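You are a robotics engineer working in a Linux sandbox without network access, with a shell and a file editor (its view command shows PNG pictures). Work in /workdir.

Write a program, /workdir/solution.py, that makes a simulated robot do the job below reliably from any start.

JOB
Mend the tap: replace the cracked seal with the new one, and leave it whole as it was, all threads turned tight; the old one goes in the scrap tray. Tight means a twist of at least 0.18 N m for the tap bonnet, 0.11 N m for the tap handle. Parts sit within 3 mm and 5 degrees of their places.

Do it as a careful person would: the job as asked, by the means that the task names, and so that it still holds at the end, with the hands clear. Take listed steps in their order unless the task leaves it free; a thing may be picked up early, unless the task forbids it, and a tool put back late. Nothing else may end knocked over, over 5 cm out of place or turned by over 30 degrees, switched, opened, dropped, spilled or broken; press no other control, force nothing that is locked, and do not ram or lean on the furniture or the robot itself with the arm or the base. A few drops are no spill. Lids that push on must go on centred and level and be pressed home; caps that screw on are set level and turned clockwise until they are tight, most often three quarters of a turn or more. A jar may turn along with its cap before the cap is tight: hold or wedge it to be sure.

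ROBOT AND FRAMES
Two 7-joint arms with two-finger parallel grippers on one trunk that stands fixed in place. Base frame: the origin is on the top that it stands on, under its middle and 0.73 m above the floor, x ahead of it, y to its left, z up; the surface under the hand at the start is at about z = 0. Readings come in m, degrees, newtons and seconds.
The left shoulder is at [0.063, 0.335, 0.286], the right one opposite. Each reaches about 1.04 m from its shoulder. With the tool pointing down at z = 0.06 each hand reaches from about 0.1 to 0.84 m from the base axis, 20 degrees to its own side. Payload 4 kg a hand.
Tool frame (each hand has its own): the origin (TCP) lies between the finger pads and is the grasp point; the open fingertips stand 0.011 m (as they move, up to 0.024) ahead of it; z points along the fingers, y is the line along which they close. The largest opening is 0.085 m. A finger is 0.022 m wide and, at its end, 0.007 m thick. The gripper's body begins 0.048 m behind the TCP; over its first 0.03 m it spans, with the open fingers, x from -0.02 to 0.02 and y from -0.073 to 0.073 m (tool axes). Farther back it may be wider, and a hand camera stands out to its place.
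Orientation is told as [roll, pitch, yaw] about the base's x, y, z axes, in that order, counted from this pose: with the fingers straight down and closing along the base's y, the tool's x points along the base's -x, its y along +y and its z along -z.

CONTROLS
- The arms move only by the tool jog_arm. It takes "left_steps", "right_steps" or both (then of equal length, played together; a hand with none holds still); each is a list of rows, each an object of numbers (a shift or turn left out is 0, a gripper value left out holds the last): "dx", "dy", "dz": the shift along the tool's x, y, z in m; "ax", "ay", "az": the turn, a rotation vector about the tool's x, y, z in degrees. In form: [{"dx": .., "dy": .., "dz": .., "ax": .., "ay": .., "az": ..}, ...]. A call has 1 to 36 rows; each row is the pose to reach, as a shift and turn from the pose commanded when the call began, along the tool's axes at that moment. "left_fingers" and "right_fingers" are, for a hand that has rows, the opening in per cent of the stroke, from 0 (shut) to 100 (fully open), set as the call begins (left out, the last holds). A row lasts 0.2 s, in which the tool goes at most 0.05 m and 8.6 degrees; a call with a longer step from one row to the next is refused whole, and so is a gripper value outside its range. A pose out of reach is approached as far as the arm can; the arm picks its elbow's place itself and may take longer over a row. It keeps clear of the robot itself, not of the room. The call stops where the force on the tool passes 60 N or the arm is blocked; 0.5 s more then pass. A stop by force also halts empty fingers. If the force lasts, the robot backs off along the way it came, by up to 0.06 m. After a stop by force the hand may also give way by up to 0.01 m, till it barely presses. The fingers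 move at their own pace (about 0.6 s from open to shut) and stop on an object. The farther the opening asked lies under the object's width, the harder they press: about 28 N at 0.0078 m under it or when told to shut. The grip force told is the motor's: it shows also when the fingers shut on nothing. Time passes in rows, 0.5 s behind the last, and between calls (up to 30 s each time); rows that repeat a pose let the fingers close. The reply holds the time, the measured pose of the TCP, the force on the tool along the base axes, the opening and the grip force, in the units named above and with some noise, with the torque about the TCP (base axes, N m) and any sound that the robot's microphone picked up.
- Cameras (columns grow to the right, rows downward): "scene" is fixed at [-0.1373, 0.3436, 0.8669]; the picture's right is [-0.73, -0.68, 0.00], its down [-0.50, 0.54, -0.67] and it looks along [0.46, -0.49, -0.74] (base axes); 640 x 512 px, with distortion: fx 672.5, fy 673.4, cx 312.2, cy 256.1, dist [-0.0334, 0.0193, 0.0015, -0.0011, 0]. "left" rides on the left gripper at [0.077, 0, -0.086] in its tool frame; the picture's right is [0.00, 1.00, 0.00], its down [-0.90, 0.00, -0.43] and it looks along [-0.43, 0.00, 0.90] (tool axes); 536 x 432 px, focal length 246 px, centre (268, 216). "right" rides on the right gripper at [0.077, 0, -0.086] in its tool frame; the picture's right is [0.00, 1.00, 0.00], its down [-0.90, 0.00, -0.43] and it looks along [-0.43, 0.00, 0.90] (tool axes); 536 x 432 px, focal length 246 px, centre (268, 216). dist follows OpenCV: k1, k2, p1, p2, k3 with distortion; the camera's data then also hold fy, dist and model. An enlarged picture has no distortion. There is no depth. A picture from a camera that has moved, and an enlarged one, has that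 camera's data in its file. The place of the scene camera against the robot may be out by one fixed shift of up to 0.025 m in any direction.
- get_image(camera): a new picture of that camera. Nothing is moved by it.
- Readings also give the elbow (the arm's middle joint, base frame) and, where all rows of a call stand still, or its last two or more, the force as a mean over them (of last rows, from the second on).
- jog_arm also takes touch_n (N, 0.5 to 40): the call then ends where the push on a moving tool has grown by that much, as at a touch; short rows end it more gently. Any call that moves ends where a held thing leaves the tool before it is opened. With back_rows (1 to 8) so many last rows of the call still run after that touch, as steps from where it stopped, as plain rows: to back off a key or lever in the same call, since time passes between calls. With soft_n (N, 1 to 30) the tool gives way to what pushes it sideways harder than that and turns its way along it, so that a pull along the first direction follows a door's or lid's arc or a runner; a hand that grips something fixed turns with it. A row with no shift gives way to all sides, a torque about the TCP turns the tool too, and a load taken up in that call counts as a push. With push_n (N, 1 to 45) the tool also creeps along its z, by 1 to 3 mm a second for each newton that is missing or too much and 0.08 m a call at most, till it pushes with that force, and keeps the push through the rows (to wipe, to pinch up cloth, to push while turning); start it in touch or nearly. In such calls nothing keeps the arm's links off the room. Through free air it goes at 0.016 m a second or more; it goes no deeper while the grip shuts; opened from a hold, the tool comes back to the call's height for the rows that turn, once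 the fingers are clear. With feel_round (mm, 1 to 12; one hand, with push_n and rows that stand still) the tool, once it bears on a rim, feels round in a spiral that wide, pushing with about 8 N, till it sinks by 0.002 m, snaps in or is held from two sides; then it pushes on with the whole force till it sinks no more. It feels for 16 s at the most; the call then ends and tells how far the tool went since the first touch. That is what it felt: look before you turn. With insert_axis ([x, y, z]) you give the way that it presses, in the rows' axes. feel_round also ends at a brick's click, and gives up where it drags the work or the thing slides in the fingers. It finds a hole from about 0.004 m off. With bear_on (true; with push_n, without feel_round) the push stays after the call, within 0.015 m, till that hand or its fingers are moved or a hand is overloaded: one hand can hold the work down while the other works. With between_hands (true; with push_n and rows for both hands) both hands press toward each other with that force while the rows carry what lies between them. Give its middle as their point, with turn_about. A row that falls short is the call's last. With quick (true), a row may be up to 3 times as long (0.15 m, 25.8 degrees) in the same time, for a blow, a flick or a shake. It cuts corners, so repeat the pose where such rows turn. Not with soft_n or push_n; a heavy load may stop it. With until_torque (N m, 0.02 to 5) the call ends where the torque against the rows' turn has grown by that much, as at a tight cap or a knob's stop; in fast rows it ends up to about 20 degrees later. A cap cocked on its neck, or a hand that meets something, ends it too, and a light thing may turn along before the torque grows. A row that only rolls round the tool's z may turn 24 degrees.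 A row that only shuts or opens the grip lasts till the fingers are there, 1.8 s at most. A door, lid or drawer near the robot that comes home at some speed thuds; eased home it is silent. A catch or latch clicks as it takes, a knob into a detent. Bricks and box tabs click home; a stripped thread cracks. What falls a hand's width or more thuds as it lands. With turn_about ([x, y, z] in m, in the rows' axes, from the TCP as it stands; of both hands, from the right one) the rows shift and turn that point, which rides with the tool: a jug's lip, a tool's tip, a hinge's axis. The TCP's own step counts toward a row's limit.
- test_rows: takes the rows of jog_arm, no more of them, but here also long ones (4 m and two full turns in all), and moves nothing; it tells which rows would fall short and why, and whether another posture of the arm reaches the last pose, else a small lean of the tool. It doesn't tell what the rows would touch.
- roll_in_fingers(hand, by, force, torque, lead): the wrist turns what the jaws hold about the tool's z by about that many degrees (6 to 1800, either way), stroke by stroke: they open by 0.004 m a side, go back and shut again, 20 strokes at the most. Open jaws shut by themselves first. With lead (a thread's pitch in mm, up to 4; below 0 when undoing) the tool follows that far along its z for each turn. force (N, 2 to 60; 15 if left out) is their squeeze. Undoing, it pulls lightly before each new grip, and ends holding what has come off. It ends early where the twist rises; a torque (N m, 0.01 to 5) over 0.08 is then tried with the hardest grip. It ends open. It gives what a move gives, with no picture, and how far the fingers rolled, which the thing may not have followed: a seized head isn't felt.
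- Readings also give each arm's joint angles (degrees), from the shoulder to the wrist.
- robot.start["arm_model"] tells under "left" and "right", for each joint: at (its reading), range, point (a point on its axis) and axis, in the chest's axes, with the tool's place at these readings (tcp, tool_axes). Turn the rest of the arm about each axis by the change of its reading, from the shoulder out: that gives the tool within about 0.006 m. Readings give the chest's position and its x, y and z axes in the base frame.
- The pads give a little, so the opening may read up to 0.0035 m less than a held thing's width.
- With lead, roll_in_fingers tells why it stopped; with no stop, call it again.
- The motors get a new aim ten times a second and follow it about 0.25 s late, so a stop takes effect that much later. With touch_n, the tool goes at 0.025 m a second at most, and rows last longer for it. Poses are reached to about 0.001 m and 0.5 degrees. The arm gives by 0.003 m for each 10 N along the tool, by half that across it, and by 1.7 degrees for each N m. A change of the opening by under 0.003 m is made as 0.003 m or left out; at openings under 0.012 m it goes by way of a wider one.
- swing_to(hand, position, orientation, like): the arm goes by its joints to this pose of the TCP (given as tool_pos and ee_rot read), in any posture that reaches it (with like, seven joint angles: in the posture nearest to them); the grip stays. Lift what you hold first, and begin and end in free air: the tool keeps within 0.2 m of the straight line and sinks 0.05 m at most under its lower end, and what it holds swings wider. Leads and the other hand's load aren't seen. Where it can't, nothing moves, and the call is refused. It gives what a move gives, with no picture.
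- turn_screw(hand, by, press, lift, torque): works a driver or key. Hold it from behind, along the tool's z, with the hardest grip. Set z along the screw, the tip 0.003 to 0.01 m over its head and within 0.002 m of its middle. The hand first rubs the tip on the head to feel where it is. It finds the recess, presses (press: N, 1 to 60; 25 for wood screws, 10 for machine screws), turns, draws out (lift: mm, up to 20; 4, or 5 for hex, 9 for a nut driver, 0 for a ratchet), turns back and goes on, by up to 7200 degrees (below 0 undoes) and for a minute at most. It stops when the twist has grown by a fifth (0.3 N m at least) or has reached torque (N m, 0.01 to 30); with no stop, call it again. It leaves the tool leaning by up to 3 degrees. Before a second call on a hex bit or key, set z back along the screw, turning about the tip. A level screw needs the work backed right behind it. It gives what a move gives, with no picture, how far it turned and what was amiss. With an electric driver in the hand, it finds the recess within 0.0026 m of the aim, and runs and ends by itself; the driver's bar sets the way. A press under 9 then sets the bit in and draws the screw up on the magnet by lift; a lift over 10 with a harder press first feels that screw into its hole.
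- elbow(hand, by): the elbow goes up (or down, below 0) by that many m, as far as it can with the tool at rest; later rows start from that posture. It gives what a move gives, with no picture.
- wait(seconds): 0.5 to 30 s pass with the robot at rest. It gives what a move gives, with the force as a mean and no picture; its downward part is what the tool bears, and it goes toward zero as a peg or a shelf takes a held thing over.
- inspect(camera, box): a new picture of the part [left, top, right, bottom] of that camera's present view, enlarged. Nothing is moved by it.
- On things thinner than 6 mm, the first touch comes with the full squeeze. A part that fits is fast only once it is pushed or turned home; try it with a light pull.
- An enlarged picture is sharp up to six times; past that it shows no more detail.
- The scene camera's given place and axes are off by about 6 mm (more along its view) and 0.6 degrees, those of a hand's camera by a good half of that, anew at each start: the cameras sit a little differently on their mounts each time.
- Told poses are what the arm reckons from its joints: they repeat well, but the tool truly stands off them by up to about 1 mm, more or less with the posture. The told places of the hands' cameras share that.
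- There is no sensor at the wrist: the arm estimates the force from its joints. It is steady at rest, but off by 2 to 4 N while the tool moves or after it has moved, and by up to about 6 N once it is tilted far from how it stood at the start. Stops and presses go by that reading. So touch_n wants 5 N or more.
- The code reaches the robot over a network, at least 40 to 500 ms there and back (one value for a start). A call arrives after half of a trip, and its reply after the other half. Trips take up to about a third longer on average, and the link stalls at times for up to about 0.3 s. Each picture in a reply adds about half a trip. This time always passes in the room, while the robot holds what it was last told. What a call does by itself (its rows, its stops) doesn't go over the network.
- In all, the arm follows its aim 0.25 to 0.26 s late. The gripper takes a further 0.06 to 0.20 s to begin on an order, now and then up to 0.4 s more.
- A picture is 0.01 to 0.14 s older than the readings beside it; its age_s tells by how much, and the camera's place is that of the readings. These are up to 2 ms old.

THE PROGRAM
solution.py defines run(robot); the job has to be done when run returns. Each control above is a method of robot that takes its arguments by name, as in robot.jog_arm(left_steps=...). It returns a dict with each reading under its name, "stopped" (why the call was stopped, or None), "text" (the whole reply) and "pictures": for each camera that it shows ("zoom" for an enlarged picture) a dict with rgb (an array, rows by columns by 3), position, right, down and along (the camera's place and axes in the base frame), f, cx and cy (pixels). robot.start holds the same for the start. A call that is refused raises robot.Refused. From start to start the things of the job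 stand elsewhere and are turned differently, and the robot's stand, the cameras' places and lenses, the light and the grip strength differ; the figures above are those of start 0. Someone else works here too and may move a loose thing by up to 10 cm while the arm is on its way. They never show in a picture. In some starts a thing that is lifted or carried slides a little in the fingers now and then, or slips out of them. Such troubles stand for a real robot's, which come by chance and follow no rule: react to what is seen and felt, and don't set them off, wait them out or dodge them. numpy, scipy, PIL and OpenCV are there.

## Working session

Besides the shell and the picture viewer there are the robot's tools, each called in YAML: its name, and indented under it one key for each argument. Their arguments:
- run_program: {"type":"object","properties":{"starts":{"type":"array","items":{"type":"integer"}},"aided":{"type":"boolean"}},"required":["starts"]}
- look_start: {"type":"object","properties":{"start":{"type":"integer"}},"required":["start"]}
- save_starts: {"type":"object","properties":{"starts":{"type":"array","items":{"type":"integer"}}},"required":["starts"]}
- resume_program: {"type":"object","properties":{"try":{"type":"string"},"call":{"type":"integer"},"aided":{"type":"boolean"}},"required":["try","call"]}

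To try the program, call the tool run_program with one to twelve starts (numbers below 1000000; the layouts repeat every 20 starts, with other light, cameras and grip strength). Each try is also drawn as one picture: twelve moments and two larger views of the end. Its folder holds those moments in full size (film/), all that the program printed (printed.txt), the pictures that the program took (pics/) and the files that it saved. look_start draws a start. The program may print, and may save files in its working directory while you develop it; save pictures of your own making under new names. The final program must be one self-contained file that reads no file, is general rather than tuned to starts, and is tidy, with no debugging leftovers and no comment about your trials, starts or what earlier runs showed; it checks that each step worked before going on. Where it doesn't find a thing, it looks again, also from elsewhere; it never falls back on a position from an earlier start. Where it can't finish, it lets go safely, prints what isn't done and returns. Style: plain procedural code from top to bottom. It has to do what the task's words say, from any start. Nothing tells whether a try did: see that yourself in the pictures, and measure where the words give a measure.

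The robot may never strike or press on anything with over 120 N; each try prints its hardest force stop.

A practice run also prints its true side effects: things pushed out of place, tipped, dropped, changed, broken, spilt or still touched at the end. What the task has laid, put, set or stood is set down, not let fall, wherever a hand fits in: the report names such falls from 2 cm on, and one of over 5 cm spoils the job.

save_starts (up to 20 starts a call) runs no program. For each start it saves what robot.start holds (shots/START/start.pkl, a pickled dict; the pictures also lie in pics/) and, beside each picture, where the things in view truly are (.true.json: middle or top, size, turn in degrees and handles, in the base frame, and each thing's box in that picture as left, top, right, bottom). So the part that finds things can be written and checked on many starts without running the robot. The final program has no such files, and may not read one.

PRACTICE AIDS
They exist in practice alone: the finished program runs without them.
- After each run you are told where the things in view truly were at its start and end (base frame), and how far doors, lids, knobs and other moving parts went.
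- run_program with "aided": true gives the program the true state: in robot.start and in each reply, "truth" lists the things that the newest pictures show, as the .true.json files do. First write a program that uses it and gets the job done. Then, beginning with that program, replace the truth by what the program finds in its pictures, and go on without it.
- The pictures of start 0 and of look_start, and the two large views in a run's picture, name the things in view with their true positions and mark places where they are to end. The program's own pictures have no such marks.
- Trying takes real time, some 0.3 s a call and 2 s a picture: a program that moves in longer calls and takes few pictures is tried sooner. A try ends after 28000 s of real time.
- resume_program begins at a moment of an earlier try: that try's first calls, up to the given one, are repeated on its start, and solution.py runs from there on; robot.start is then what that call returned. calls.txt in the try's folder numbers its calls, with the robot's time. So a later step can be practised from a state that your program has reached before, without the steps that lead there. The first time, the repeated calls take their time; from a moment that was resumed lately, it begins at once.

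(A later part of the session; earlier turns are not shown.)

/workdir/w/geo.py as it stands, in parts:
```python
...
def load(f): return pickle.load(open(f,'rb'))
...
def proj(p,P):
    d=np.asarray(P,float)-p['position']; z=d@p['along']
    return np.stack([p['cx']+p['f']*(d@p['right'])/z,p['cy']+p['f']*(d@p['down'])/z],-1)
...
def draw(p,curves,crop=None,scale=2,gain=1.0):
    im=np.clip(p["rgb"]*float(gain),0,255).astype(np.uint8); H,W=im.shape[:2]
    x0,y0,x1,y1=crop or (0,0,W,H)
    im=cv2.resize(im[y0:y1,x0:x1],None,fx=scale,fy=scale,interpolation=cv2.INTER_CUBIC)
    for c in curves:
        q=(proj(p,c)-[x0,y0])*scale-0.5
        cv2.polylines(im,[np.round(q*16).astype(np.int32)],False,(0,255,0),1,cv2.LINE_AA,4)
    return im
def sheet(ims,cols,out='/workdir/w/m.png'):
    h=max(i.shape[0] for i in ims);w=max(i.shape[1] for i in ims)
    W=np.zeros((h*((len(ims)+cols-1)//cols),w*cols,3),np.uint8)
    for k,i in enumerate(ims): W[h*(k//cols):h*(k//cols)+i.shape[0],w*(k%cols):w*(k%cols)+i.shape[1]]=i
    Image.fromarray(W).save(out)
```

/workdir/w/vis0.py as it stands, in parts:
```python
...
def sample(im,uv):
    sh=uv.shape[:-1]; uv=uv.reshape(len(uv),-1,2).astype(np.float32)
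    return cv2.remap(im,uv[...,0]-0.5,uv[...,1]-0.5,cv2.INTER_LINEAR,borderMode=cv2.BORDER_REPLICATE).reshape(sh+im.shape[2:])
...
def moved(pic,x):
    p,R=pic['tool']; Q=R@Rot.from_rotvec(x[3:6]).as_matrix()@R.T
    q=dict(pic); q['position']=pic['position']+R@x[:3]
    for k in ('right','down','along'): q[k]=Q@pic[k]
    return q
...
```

View /workdir/w/m.png

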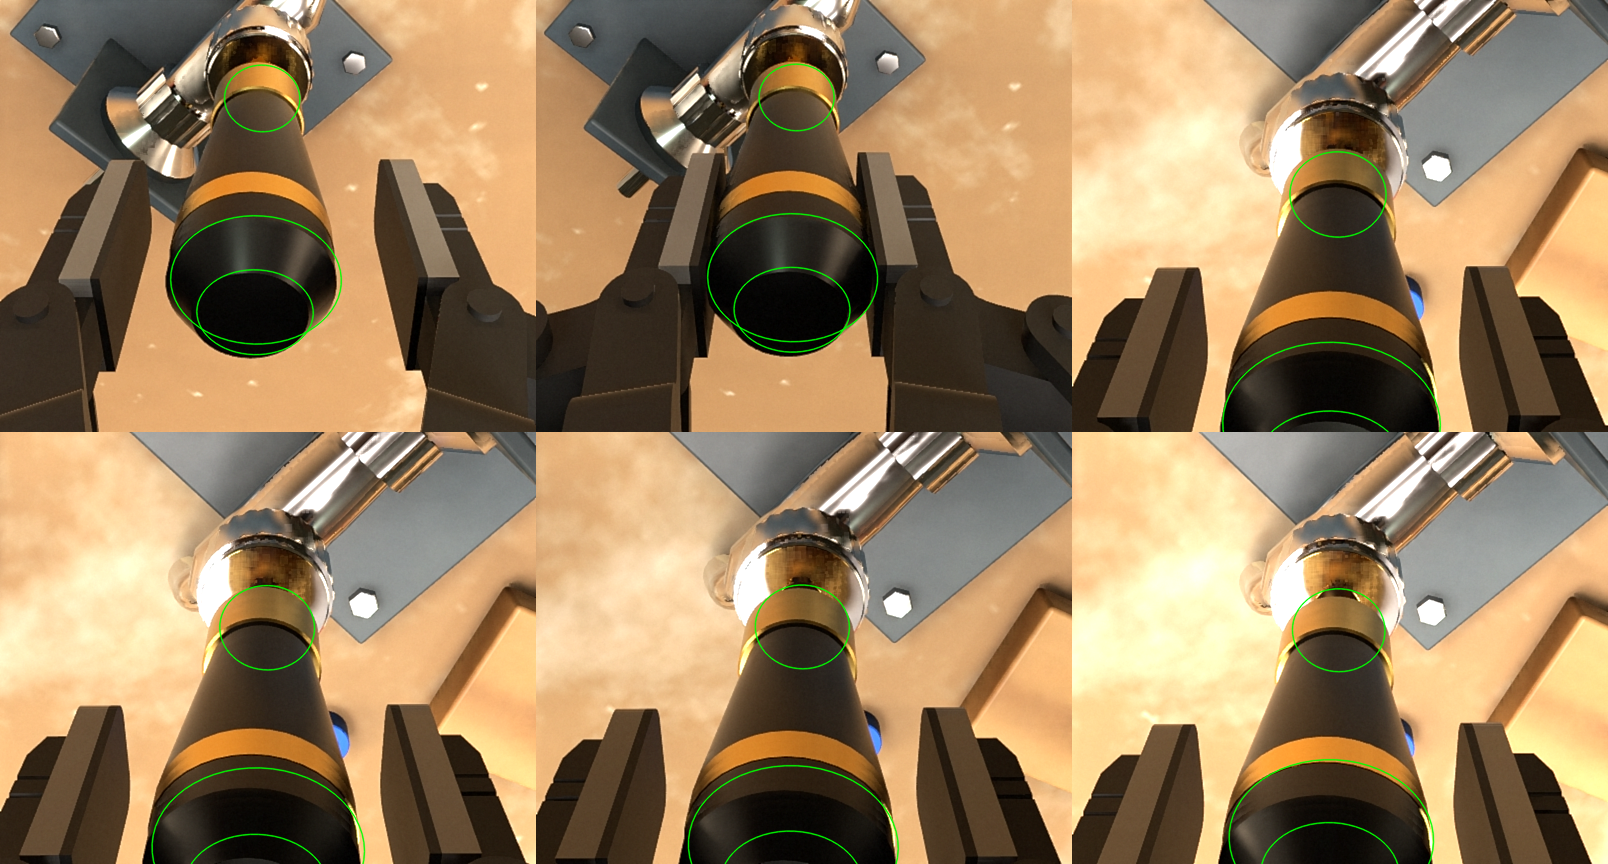

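```bash
cd /workdir/w; cat > t4.py <<'EOF'
from cal1 import *
g,h,X=pickle.load(open('cal2.pkl','rb')); x0=pickle.load(open('x0left.pkl','rb'))
def rzmap(pic,c,rs,zs,arc):
    im=cv2.GaussianBlur(pic['rgb'].astype(np.float32),(0,0),0.8)
    to=pic['position']-c; a0=np.arctan2(to[1],to[0]); a=a0+np.radians(np.linspace(-arc,arc,41)); M=np.zeros((len(zs),len(rs)))
    for i,z in enumerate(zs):
        P=c+np.stack([rs[:,None]*np.cos(a),rs[:,None]*np.sin(a),z+0*rs[:,None]*a],-1); T=np.stack([-np.sin(a),np.cos(a),0*a],-1)
        uv=proj(pic,P); t=proj(pic,P+1e-4*T)-uv; t/=np.linalg.norm(t,axis=-1,keepdims=True); n=t[...,::-1]*[1,-1]
        d=np.linalg.norm(sample(im,uv+.7*n)-sample(im,uv-.7*n),axis=-1); M[i]=np.mean(d/(d+10),1)
    return M
def peaks(M,rs,zs,k=9):
    from scipy.ndimage import maximum_filter
    ii=np.argwhere((M==maximum_filter(M,(15,15)))); ii=sorted(ii,key=lambda q:-M[tuple(q)])[:k]
    for i,j in sorted(ii,key=lambda q:q[0]): print('  r %.1f z %.1f  %.2f'%(rs[j]*1000,zs[i]*1000,M[i,j]))
if __name__=='__main__':
    rs=np.arange(.008,.018,.0001); zs=np.arange(-.003,.083,.0001)[::2]; M=0
    for i in range(20):
        p=moved(load(f'../data/s{i}/tapz.pkl'),X[i]); T=np.array(json.load(open(f'../data/s{i}/things.json'))['tap bonnet']['centre'])*[1,1,0]+X[i,6:]+[0,0,.114]
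        M=M+rzmap(p,T,rs,zs,70)/20
    peaks(M,rs,zs,12)
    sheet([cv2.cvtColor(cv2.resize((M[::-1]/M.max()*255).astype(np.uint8),None,fx=4,fy=2),cv2.COLOR_GRAY2RGB)],1)
    for f in ('008_start0/bon_table','009_start0/new0','009_start0/new1','008_start0/held1','007_start0/peg0','007_start0/stud0','012_start0/hrest'):
        p=load(f'../runs/{f}.pkl'); print(f,np.round(p['tool'][0],4).tolist(),p['f'],p['width'],[(t['name'],t.get('centre'),t.get('tilt')) for t in p['truth'] if t['name'] in ('tap bonnet','new seal','handle rest','tap handle')])
EOF
python3 t4.py
```

```text
  r 17.7 z -3.0  0.66
  r 12.4 z -0.6  0.79
  r 8.0 z -0.2  0.58
  r 10.0 z 9.0  0.59
  r 15.9 z 13.6  0.54
  r 12.9 z 16.6  0.62
  r 13.7 z 22.2  0.61
  r 9.9 z 41.2  0.57
  r 15.9 z 59.0  0.73
  r 16.0 z 66.0  0.67
  r 15.4 z 71.6  0.62
  r 9.9 z 78.8  0.36
008_start0/bon_table [0.2994, 0.2609, 0.0803] 1174.7 0.0552 [('new seal', [0.259, 0.038, 0.006], 0), ('tap bonnet', [0.298, 0.261, 0.012], 0), ('tap handle', [0.338, -0.009, 0.06], 0), ('handle rest', [0.338, -0.01, 0.017], 0)]
009_start0/new0 [0.2585, 0.0381, 0.0699] 1325.5 0.0319 [('new seal', [0.259, 0.038, 0.006], 0), ('tap bonnet', [0.298, 0.261, 0.012], 0), ('tap handle', [0.338, -0.009, 0.06], 0), ('handle rest', [0.338, -0.01, 0.017], 0)]
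009_start0/new1 [0.2591, 0.0389, 0.169] 1174.7 0.0185 [('new seal', [0.259, 0.04, 0.151], 5), ('tap bonnet', [0.298, 0.261, 0.012], 0), ('tap handle', [0.338, -0.009, 0.06], 0), ('handle rest', [0.338, -0.01, 0.017], 0)]
008_start0/held1 [0.3206, 0.1299, 0.1636] 757.4 0.0347 [('new seal', [0.259, 0.038, 0.006], 0), ('tap bonnet', [0.321, 0.13, 0.147], 0), ('tap handle', [0.338, -0.009, 0.06], 0), ('handle rest', [0.338, -0.01, 0.017], 0)]
007_start0/peg0 [0.3376, -0.0103, 0.1198] 1060.4 0.0305 [('new seal', [0.259, 0.038, 0.006], 0), ('tap bonnet', [0.32, 0.13, 0.089], 0), ('tap handle', [0.338, -0.009, 0.094], 1), ('handle rest', [0.338, -0.011, 0.017], 0)]
007_start0/stud0 [0.3195, 0.1297, 0.1699] 1174.7 0.0451 [('new seal', [0.259, 0.038, 0.006], 0), ('tap bonnet', [0.32, 0.13, 0.089], 0), ('tap handle', [0.338, -0.009, 0.06], 0), ('handle rest', [0.338, -0.01, 0.017], 0)]
012_start0/hrest [0.3362, -0.0109, 0.1499] 883.0 0.0456 [('tap bonnet', [0.32, 0.13, 0.089], 0), ('tap handle', [0.338, -0.009, 0.06], 0), ('handle rest', [0.338, -0.01, 0.017], 0)]
```

```bash
cd /workdir/w; cat > v_core.py <<'EOF'
# ---------------------------------------------------------------- pictures and edges

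def unit(v):
    return v / np.linalg.norm(v, axis=-1, keepdims=True)


def turned(rotvec):
    return Rotation.from_rotvec(rotvec).as_matrix()


def project(pic, points):
    """Pixel places of points of the base frame."""
    d = np.asarray(points) - pic['position']
    scale = pic['f'] / np.maximum(d @ pic['along'], 1e-3)
    return np.stack([pic['cx'] + scale * (d @ pic['right']), pic['cy'] + scale * (d @ pic['down'])], -1)


def on_level(pic, uv, z):
    """Where the rays of these pixels meet the level plane at height z."""
    uv = np.asarray(uv, float)
    ray = pic['f'] * pic['along'] + (uv[..., :1] - pic['cx']) * pic['right'] + (uv[..., 1:] - pic['cy']) * pic['down']
    return pic['position'] + ray * (z - pic['position'][2]) / ray[..., 2:]


def sample(image, uv):
    flat = (uv.reshape(len(uv), -1, 2) - 0.5).astype(np.float32)
    values = cv2.remap(image, flat[..., 0], flat[..., 1], cv2.INTER_LINEAR, borderMode=cv2.BORDER_REPLICATE)
    return values.reshape(uv.shape[:-1] + image.shape[2:])


def tones(pic, blur):
    """The picture blurred, on a scale that gives dark and bright edges a like weight."""
    if ('tones', blur) not in pic:
        pic['tones', blur] = 60 * np.log(cv2.GaussianBlur(pic['rgb'].astype(np.float32), (0, 0), blur) + 40)
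    return pic['tones', blur]


def in_picture(pic, uv, margin=3):
    return ((uv > margin) & (uv < np.array(pic['rgb'].shape[1::-1]) - margin)).all(-1)


def in_pixels(pic, points, tangents):
    """Pixel places of edge points, and the directions across the edges."""
    uv = project(pic, points)
    along = unit(project(pic, points + 1e-4 * tangents) - uv)
    return uv, along[..., ::-1] * [1, -1]


def nearest_edges(pic, uv, across, sign, reach):
    """Offset to the clearest edge near each point, and a weight from 0 to 1 for it."""
    steps = np.arange(-reach - 1, reach + 1.01, 0.5)
    profile = sample(tones(pic, 1.0), uv[:, None] + steps[None, :, None] * across[:, None])
    change, steps = profile[:, 2:] - profile[:, :-2], steps[1:-1]
    strength = np.linalg.norm(change, axis=2) * (change.sum(2) * np.reshape(sign, (-1, 1)) >= 0)
    peak = np.zeros_like(strength, bool)
    peak[:, 1:-1] = (strength[:, 1:-1] >= strength[:, :-2]) & (strength[:, 1:-1] > strength[:, 2:])
    worth = peak * strength / (strength + 6) * np.exp(-0.5 * (steps / reach) ** 2)
    k, rows = np.clip(worth.argmax(1), 1, len(steps) - 2), np.arange(len(uv))
    a, b, c = strength[rows, k - 1], strength[rows, k], strength[rows, k + 1]
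    offset = steps[k] + 0.5 * np.clip((a - c) / (2 * (a - 2 * b + c) - 1e-9), -1, 1)
    return offset, b / (b + 2) * (b > 1.0) * peak[rows, k] * in_picture(pic, uv)


def fit_edges(pic, pixels, start, expected, spread, reach, sign=0):
    """One round of drawing a model's edges, pixels(values), onto those of the picture."""
    uv, across = pixels(start)
    offset, weight = nearest_edges(pic, uv, across, sign, reach)
    target, scale = uv + offset[:, None] * across, max(0.7, reach / 4)

    def misses(values):
        return ((pixels(values)[0] - target) * across).sum(1)

    def cost(values):
        e = misses(values) / scale
        return np.r_[weight * np.sign(e) * np.sqrt(np.log1p(e * e)), (values - expected) / spread]

    values = least_squares(cost, start, x_scale=spread, max_nfev=8).x
    matched = (abs(misses(values)) < 1.2) & (weight > 0)
    return values, matched.sum() / max(in_picture(pic, uv).sum(), len(uv) / 2)


def best_shift(pic, points, tangents, shifts, width, sign=None):
    """The shift that lays the edge points best on edges about `width` pixels wide, and its score."""
    across = in_pixels(pic, points, tangents)[1] * width
    image = tones(pic, width / 2)
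    scores = []
    for some in np.array_split(shifts, len(shifts) // 2000 + 1):
        uv = project(pic, points + some[:, None])
        change = sample(image, uv + across) - sample(image, uv - across)
        change = np.linalg.norm(change, axis=2) if sign is None else change.mean(2) * sign
        scores.append(np.mean(change / (abs(change) + 15) * in_picture(pic, uv), 1))
    scores = np.concatenate(scores)
    return shifts[scores.argmax()], scores.max()


def grid(step, *halves):
    axes = [np.arange(-round(half / step), round(half / step) + 1) * step for half in halves]
    return np.stack(np.meshgrid(*axes), -1).reshape(-1, len(halves))


def line(a, b, count):
    a, b = np.array(a, float), np.array(b, float)
    return np.linspace(a, b, count), np.tile(unit(b - a), (count, 1))


def joined(edges):
    return np.vstack([e[0] for e in edges]), np.vstack([e[1] for e in edges])


# ---------------------------------------------------------------- the hand cameras' true places

def remounted(pic, mount):
    """The picture with its camera shifted and turned (tool axes) from the told place."""
    axes = pic['tool'][1]
    turn = turned(axes @ mount[3:])
    return dict(pic, position=pic['position'] + axes @ mount[:3],
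                **{name: turn @ pic[name] for name in ('right', 'down', 'along')})


def fit_mount(pic):
    """How far a hand's camera is off its told place, from the edges of that hand's finger pads."""
    edges, sign = [], []
    for side in (1, -1):
        for a, b, count, brighter in PAD_EDGES:
            a, b = ((np.array(end) / 1000 + [0, pic['opening'] / 2, 0]) * [1, side, 1] for end in (a, b))
            edges.append(line(a, b, count))
            sign += [brighter * side] * count
    (origin, axes), (points, tangents), sign = pic['tool'], joined(edges), np.array(sign)
    points, tangents = origin + points @ axes.T, tangents @ axes.T
    shift, _ = best_shift(pic, points, tangents, grid(0.0007, 0.011, 0.009, 0.014) @ axes.T, 4, sign)
    mount, spread = np.r_[-shift @ axes, 0, 0, 0], np.array([0.003, 0.003, 0.004, 0.004, 0.004, 0.004])
    for reach in (6, 4, 2, 2):
        mount, match = fit_edges(pic, lambda m: in_pixels(remounted(pic, m), points, tangents),
                                 mount, np.zeros(6), spread, reach, sign)
    return mount, match


# ---------------------------------------------------------------- round parts

def hidden_by_fingers(pic, points):
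    origin, axes = pic['tool']
    eye, points = (pic['position'] - origin) @ axes, (points - origin) @ axes
    path = points[:, None] + np.linspace(0, 0.5, 40)[None, :, None] * (eye - points)[:, None]
    x, y, z = abs(path[..., 0]), abs(path[..., 1]) - pic['opening'] / 2, path[..., 2]
    pads = (x < 0.012) & (y > -0.0005) & (y < 0.008) & (z < 0.025)
    links = (x < 0.016) & (y > 0.004) & (y < 0.025) & (z < 0.012)
    return (pads | links).any(1)


def outline(pic, part, centre, axis):
    """Points and tangents of the rims and flanks of a round part that the camera can see."""
    radii, heights = np.array(part['profile']).T / 1000
    foot = centre - axis * heights[-1] / 2
    eye = pic['position'] - foot
    eye_height = eye @ axis
    eye_out = np.linalg.norm(eye - eye_height * axis)
    u = (eye - eye_height * axis) / eye_out
    v = np.cross(axis, u)
    edges = []
    for radius, height in np.array(part['rims']) / 1000:
        angle = np.linspace(-np.pi, np.pi, int(16 + 2400 * radius), endpoint=False)[:, None]
        edges.append((foot + height * axis + radius * (np.cos(angle) * u + np.sin(angle) * v),
                      np.cos(angle) * v - np.sin(angle) * u))
    for (r0, z0), (r1, z1), count in part['flanks']:
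        cosine = (r0 + (r1 - r0) / (z1 - z0) * (eye_height * 1000 - z0)) / 1000 / eye_out
        for side in (1, -1) if abs(cosine) < 1 else ():
            out = cosine * u + side * np.sqrt(1 - cosine ** 2) * v
            edges.append(line(foot + (r0 * out + z0 * axis) / 1000, foot + (r1 * out + z1 * axis) / 1000, count))
    points, tangents = joined(edges)
    path = points[:, None] - foot + np.geomspace(0.0005, 0.1, 40)[None, :, None] * unit(pic['position'] - points)[:, None]
    up = path @ axis
    out = np.linalg.norm(path - up[..., None] * axis, axis=2)
    solid = (up > 2e-4) & (up < heights[-1] - 2e-4) & (out < np.interp(up, heights, radii) - 3e-4)
    solid &= out > part['bore'] / 1000 + 2e-4 if part['bore'] else True
    seen = ~solid.any(1) & ~hidden_by_fingers(pic, points)
    return points[seen], tangents[seen]


def fit_part(pic, part, centre, axis, spread, frame=np.eye(3), reaches=(6, 4, 2, 2)):
    """A round part's centre and axis drawn onto the picture, and the share of its edges that match.

    spread tells how far it may shift along, and turn about, the axes of the frame.
    """
    values, match = np.zeros(6), 0.0
    for reach in reaches:
        here, turn = centre + frame @ values[:3], turned(frame @ values[3:])
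        points, tangents = outline(pic, part, here, turn @ axis)
        if len(points) < 20:
            return centre, axis, 0.0
        points, tangents = (points - here) @ turn, tangents @ turn

        def pixels(v):
            q = turned(frame @ v[3:])
            return in_pixels(pic, centre + frame @ v[:3] + points @ q.T, tangents @ q.T)

        values, match = fit_edges(pic, pixels, values, np.zeros(6), np.array(spread), reach)
    return centre + frame @ values[:3], turned(frame @ values[3:]) @ axis, match
EOF
cat > v_head.py <<'EOF'
import cv2
import numpy as np
from scipy.optimize import least_squares
from scipy.spatial.transform import Rotation

UP = np.array([0.0, 0.0, 1.0])
PAD_EDGES = [((8, 0.2, 21.45), (-8, 0.2, 21.45), 12, -1), ((-11.2, 0.2, 19), (-11.2, 0.2, -12), 20, -1),
             ((10.9, 5.5, 17.75), (10.9, 2.5, 17.75), 6, -1), ((10.9, 6.8, -12), (10.9, 6.8, 10), 10, 1),
             ((10.9, 1.7, 17), (10.9, 1.7, -12), 12, 1), ((10.9, 3, -16.2), (10.9, 6.5, -16.2), 8, 1),
             ((-11.2, 0.8, -16.1), (-11.2, 3, -16.1), 5, -1)]
HANDLE = dict(name='handle', profile=[(12, 0), (12, 14), (11, 15), (15.5, 59), (15.5, 72), (10, 79)], bore=0,
              rims=[(12, 0), (11, 15), (15.7, 59), (15.7, 66), (15.5, 72), (10, 79)],
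              flanks=[((12, 1), (12, 13), 4), ((11.2, 17), (15.3, 57), 14)])
BONNET = dict(name='bonnet', profile=[(17.3, 0), (17.3, 19), (16.5, 22), (15.7, 23)], bore=5.3,
              rims=[(17.3, 0), (15.7, 23), (5.3, 23)], flanks=[((17.3, 1), (17.3, 18), 6)])
SEAL = dict(name='seal', profile=[(10.4, 0), (10.4, 10), (9.4, 11)], bore=4.8,
            rims=[(10.4, 0), (10.4, 10), (4.8, 11), (4.8, 0)], flanks=[((10.4, 1), (10.4, 9), 4)])
EOF
cat > dev.py <<'EOF'
import pickle, json, glob, os, numpy as np, cv2
from geo import load, sheet, draw, circ, box
np.set_printoptions(precision=2,suppress=True,linewidth=170)
def dots(p,P,scale=1,gain=1.3,crop=None,col=(0,255,0),im=None):
    if im is None: im=draw(p,[],crop=crop,scale=scale,gain=gain)
    o=np.array(crop[:2]) if crop else 0
    from geo import proj
    for q in (proj(p,P)-o)*scale-.5: cv2.circle(im,tuple(np.clip(np.round(q*16),-1e6,1e6).astype(int)),14,col,-1,cv2.LINE_AA,4)
    return im
def old(f,m=None):
    p=load(f); p['opening']=p['width']; return p
EOF
cat > t5.py <<'EOF'
exec(open('v_head.py').read()); exec(open('v_core.py').read())
from dev import *; from t4 import rzmap, peaks
x0,m=fit_mount(old('../data/s0/fingers_left.pkl')); print(x0*1000,m)
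ims=[]
for f,part,c,held in (('008_start0/bon_table',BONNET,[.298,.261,.0115],0),('008_start0/held1',BONNET,[.321,.13,.147],1),('007_start0/stud0',BONNET,[.32,.13,.0895],0),('009_start0/new0',SEAL,[.259,.038,.0055],0),('009_start0/new1',SEAL,[.259,.04,.151],1),('007_start0/peg0',HANDLE,[.338,-.009,.094],1),('012_start0/hrest',HANDLE,[.338,-.009,.0595],0),('012_start0/hheld',HANDLE,None,1),('007_start0/held0',HANDLE,None,1)):
    p=remounted(old(f'../runs/{f}.pkl'),x0)
    if c is None: c=[t['centre'] for t in p['truth'] if t['name']=='tap handle'][0]
    c=np.array(c); P,T=outline(p,part,c,UP); s,sc=best_shift(p,P,T,grid(.0005,.004,.004,0),3)
    cc,a,m=fit_part(p,part,c+s,UP,[.003,.003,.002,.05,.05,.05] if held else [.003,.003,.0003,.003,.003,.003])
    print(f,(cc-c)*1000,np.degrees(a[:2]),'%.2f %.2f'%(sc,m)); ims.append(dots(p,outline(p,part,cc,a)[0]))
    H=part['profile'][-1][1]/1000
    if f[11:] in('bon_table','new0','hrest','stud0'):
        rs=np.arange(.003,.019,.0001); zs=np.arange(-.002,H+.002,.0002); peaks(rzmap(p,cc-[0,0,H/2],rs,zs,80),rs,zs,7)
sheet(ims,3)
EOF
python3 t5.py
```

```text
[ 4.32  1.67 -1.74 -1.43 -1.33  2.51] 0.8905109489051095
008_start0/bon_table [ 1.81 -0.9  -1.13] [ 0.35 -0.07] 0.59 0.67
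  r 10.1 z 2.4  0.62
  r 14.7 z 13.0  0.72
  r 15.7 z 15.6  0.73
  r 17.2 z 19.0  0.80
  r 15.7 z 19.2  0.76
  r 15.6 z 22.8  0.86
  r 17.3 z 23.0  0.69
008_start0/held1 [-0.29  0.76 -0.15] [ 1.   -0.77] 0.62 0.81
007_start0/stud0 [ 0.92 -1.22  0.01] [ 0.11 -0.  ] 0.56 0.62
  r 9.2 z -0.8  0.65
  r 12.4 z 7.2  0.66
  r 15.4 z 14.4  0.70
  r 15.4 z 18.6  0.69
  r 17.2 z 19.0  0.72
  r 5.1 z 21.0  0.66
  r 15.9 z 23.6  0.71
009_start0/new0 [ 0.02 -1.14  0.81] [-0.19  0.02] 0.59 0.52
  r 4.7 z -2.0  0.38
  r 10.5 z 0.2  0.80
  r 6.7 z 2.0  0.38
  r 4.5 z 7.2  0.69
  r 5.2 z 9.6  0.73
  r 10.6 z 10.4  0.74
  r 6.3 z 10.8  0.73
009_start0/new1 [ 0.66 -0.26  0.83] [-1.33  0.48] 0.43 0.35
007_start0/peg0 [-0.69 -1.2   1.4 ] [0.26 0.93] 0.24 0.62
012_start0/hrest [-0.21 -1.26  0.55] [0.19 0.01] 0.59 0.81
  r 7.5 z 1.2  0.61
  r 10.3 z 9.6  0.71
  r 10.7 z 12.8  0.72
  r 11.7 z 13.6  0.72
  r 12.0 z 17.0  0.76
  r 15.7 z 59.0  0.70
  r 15.9 z 65.8  0.79
012_start0/hheld [0.55 0.64 0.94] [0.24 0.07] 0.42 0.63
007_start0/held0 [-0.7  -0.54  1.75] [-0.01  0.81] 0.41 0.72
```

View /workdir/w/m.png

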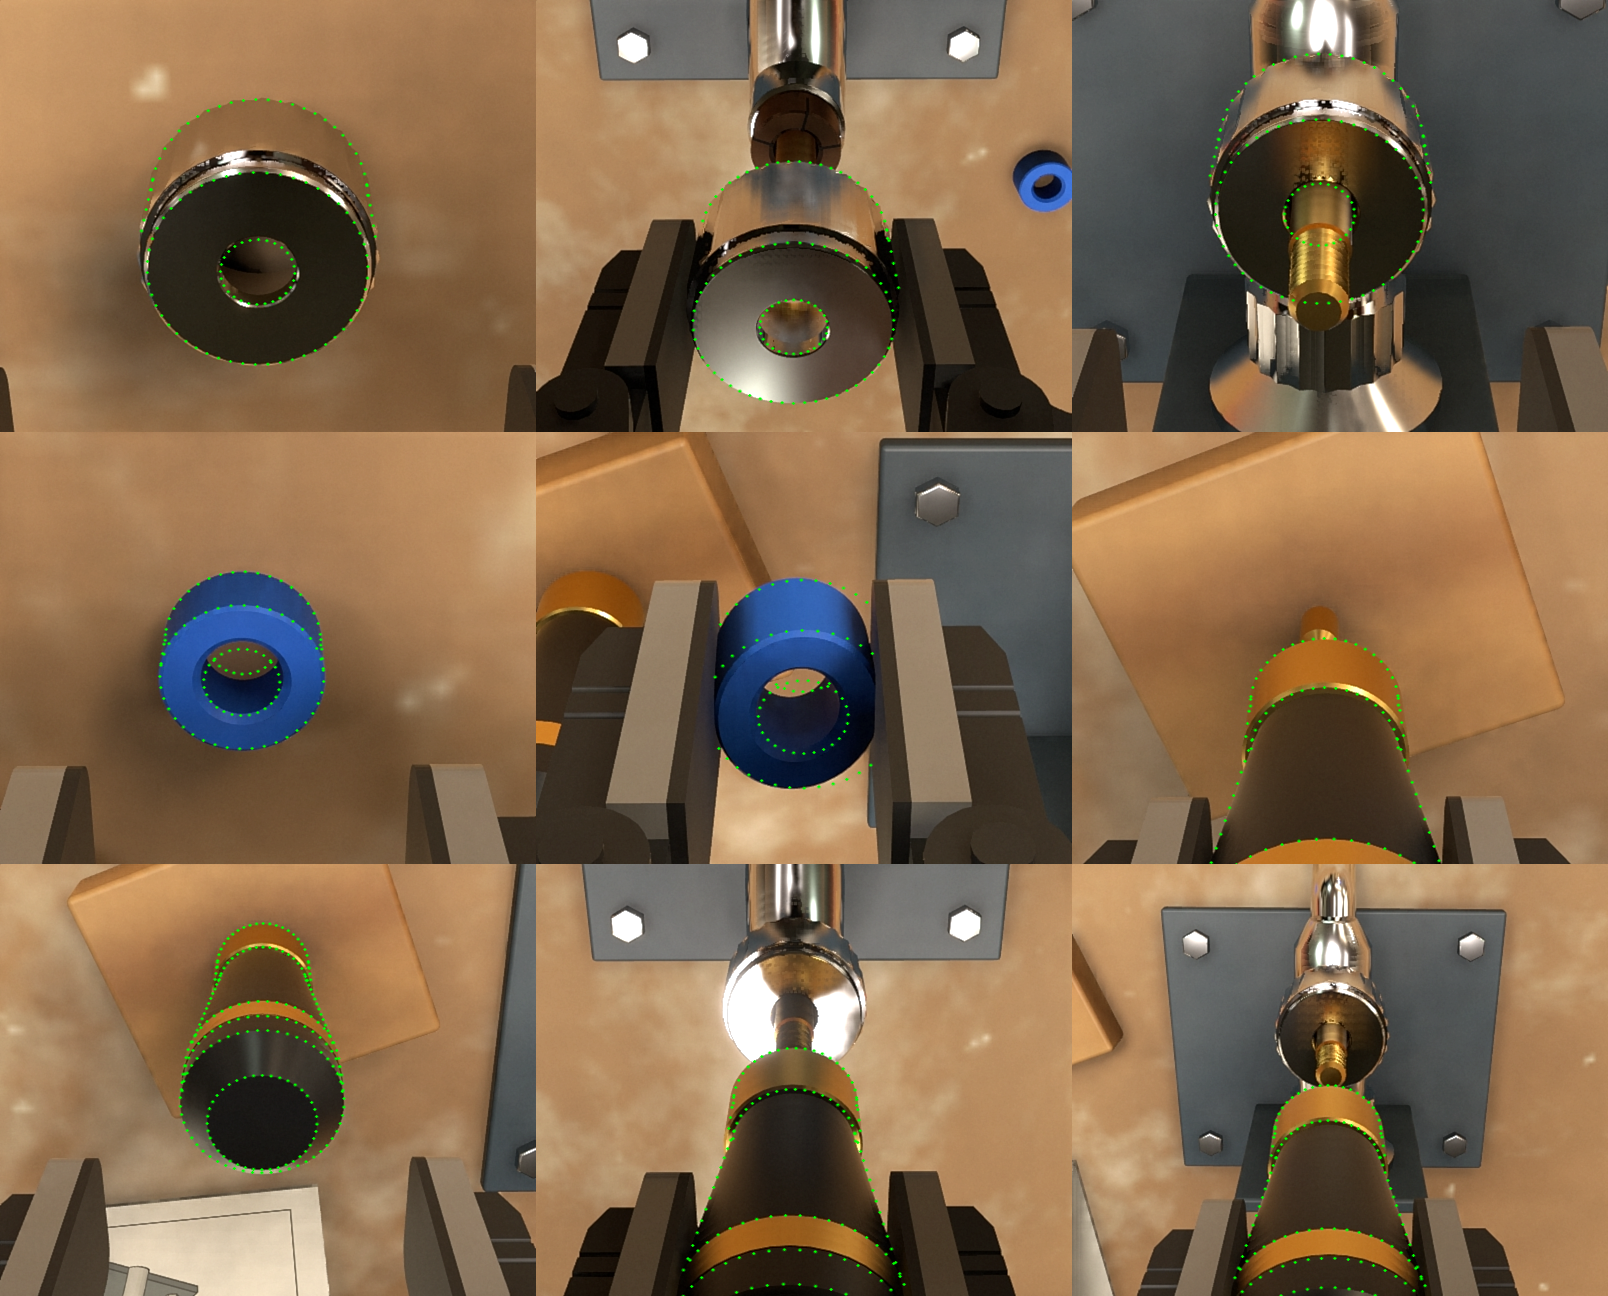

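```bash
cd /workdir/w; cat > t6.py <<'EOF'
exec(open('v_head.py').read()); exec(open('v_core.py').read())
from dev import *
xs=np.arange(-.05,.6,.002); ys=np.arange(-.45,.55,.002)
P=np.stack([*np.meshgrid(xs,ys,indexing='ij'),np.zeros((len(xs),len(ys)))],-1)
ims=[]
for i in (2,4,8,9,12,14,17,19,6):
  h='left' if i%2 else 'right'
  p=old(f'../data/s{i}/survey_{h}.pkl'); uv=project(p,P); ims.append(sample(p['rgb'],uv)*in_picture(p,uv)[...,None].astype(np.uint8))
sheet(ims,3)
for i in range(20):
    t=json.load(open(f'../data/s{i}/things.json')); print(i,' '.join('%s %s %.0f'%(k.split()[-1][:4],t[k]['centre'][:2],t[k]['yaw']) for k in ('tap bonnet','handle rest','scrap tray','new seal','leaflet') if k in t))
EOF
python3 t6.py
```

```text
0 bonn [0.32, 0.13] -90 rest [0.338, -0.011] -69 tray [0.244, -0.181] -76 seal [0.259, 0.038] -177 leaf [0.535, -0.191] -84
1 bonn [0.27, 0.13] -90 rest [0.189, 0.014] -71 tray [0.258, -0.204] -56 seal [0.312, 0.233] -60 leaf [0.533, -0.205] -101
2 bonn [0.12, -0.02] -90 rest [0.182, -0.191] -110 tray [0.18, -0.334] -97 seal [0.249, 0.154] -32 leaf [0.383, -0.314] -81
3 bonn [0.32, 0.13] -90 rest [0.329, -0.018] -101 tray [0.354, -0.185] -91 seal [0.355, 0.266] 22 leaf [0.536, -0.224] -95
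4 bonn [0.27, 0.08] -90 rest [0.248, -0.087] -94 tray [0.234, -0.219] -86 seal [0.178, 0.309] 58 leaf [0.503, -0.262] -99
5 bonn [0.27, 0.03] -90 rest [0.177, -0.115] -101 tray [0.27, -0.26] -102 seal [0.314, 0.225] 98 leaf [0.504, -0.353] -94
6 bonn [0.32, 0.08] -90 rest [0.21, -0.053] -53 tray [0.28, -0.257] -82 seal [0.256, 0.282] 162 leaf [0.588, -0.209] -91
7 bonn [0.22, 0.13] -90 rest [0.3, -0.019] -110 tray [0.242, -0.185] -63 seal [0.19, 0.024] 89 leaf [0.5, -0.232] -93
8 bonn [0.17, 0.03] -90 rest [0.227, -0.122] -75 tray [0.077, -0.181] -119 seal [0.065, 0.219] -16 leaf [0.419, -0.318] -99
9 bonn [0.17, 0.08] -90 rest [0.234, -0.048] -92 tray [0.19, -0.242] -66 seal [0.047, 0.095] 36 leaf [0.409, -0.267] -88
10 bonn [0.27, 0.03] -90 rest [0.243, -0.113] -91 tray [0.282, -0.272] -61 seal [0.353, 0.289] -47 leaf [0.502, -0.308] -90
11 bonn [0.27, 0.13] -90 rest [0.251, -0.037] -74 tray [0.226, -0.207] -71 seal [0.153, 0.238] 155 leaf [0.521, -0.218] -73
12 bonn [0.17, 0.13] -90 rest [0.105, 0.018] -75 tray [0.216, -0.16] -123 seal [0.102, 0.173] 116 leaf [0.455, -0.241] -82
13 bonn [0.27, 0.08] -90 rest [0.204, -0.049] -76 tray [0.245, -0.182] -96 seal [0.243, 0.218] -176 leaf [0.496, -0.265] -95
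14 bonn [0.17, 0.18] -90 rest [0.153, 0.052] -115 tray [0.189, -0.107] -72 seal [0.311, 0.221] -112 leaf [0.481, -0.196] -87
15 bonn [0.32, 0.08] -90 rest [0.25, -0.041] -77 tray [0.245, -0.197] -86 seal [0.312, 0.2] 49 leaf [0.565, -0.288] -83
16 bonn [0.17, 0.13] -90 rest [0.149, -0.016] -79 tray [0.209, -0.21] -111 seal [0.311, 0.286] -171 leaf [0.424, -0.154] -94
17 bonn [0.22, 0.18] -90 rest [0.241, 0.014] -101 tray [0.246, -0.161] -70 seal [0.138, 0.263] 29 leaf [0.479, -0.09] -98
18 bonn [0.32, 0.08] -90 rest [0.204, 0.047] -124 tray [0.303, -0.243] -125 seal [0.344, 0.264] -58 leaf [0.59, -0.261] -81
19 bonn [0.22, 0.08] -90 rest [0.192, -0.054] -52 tray [0.252, -0.236] -99 seal [0.168, 0.253] 86 leaf [0.494, -0.272] -106
```

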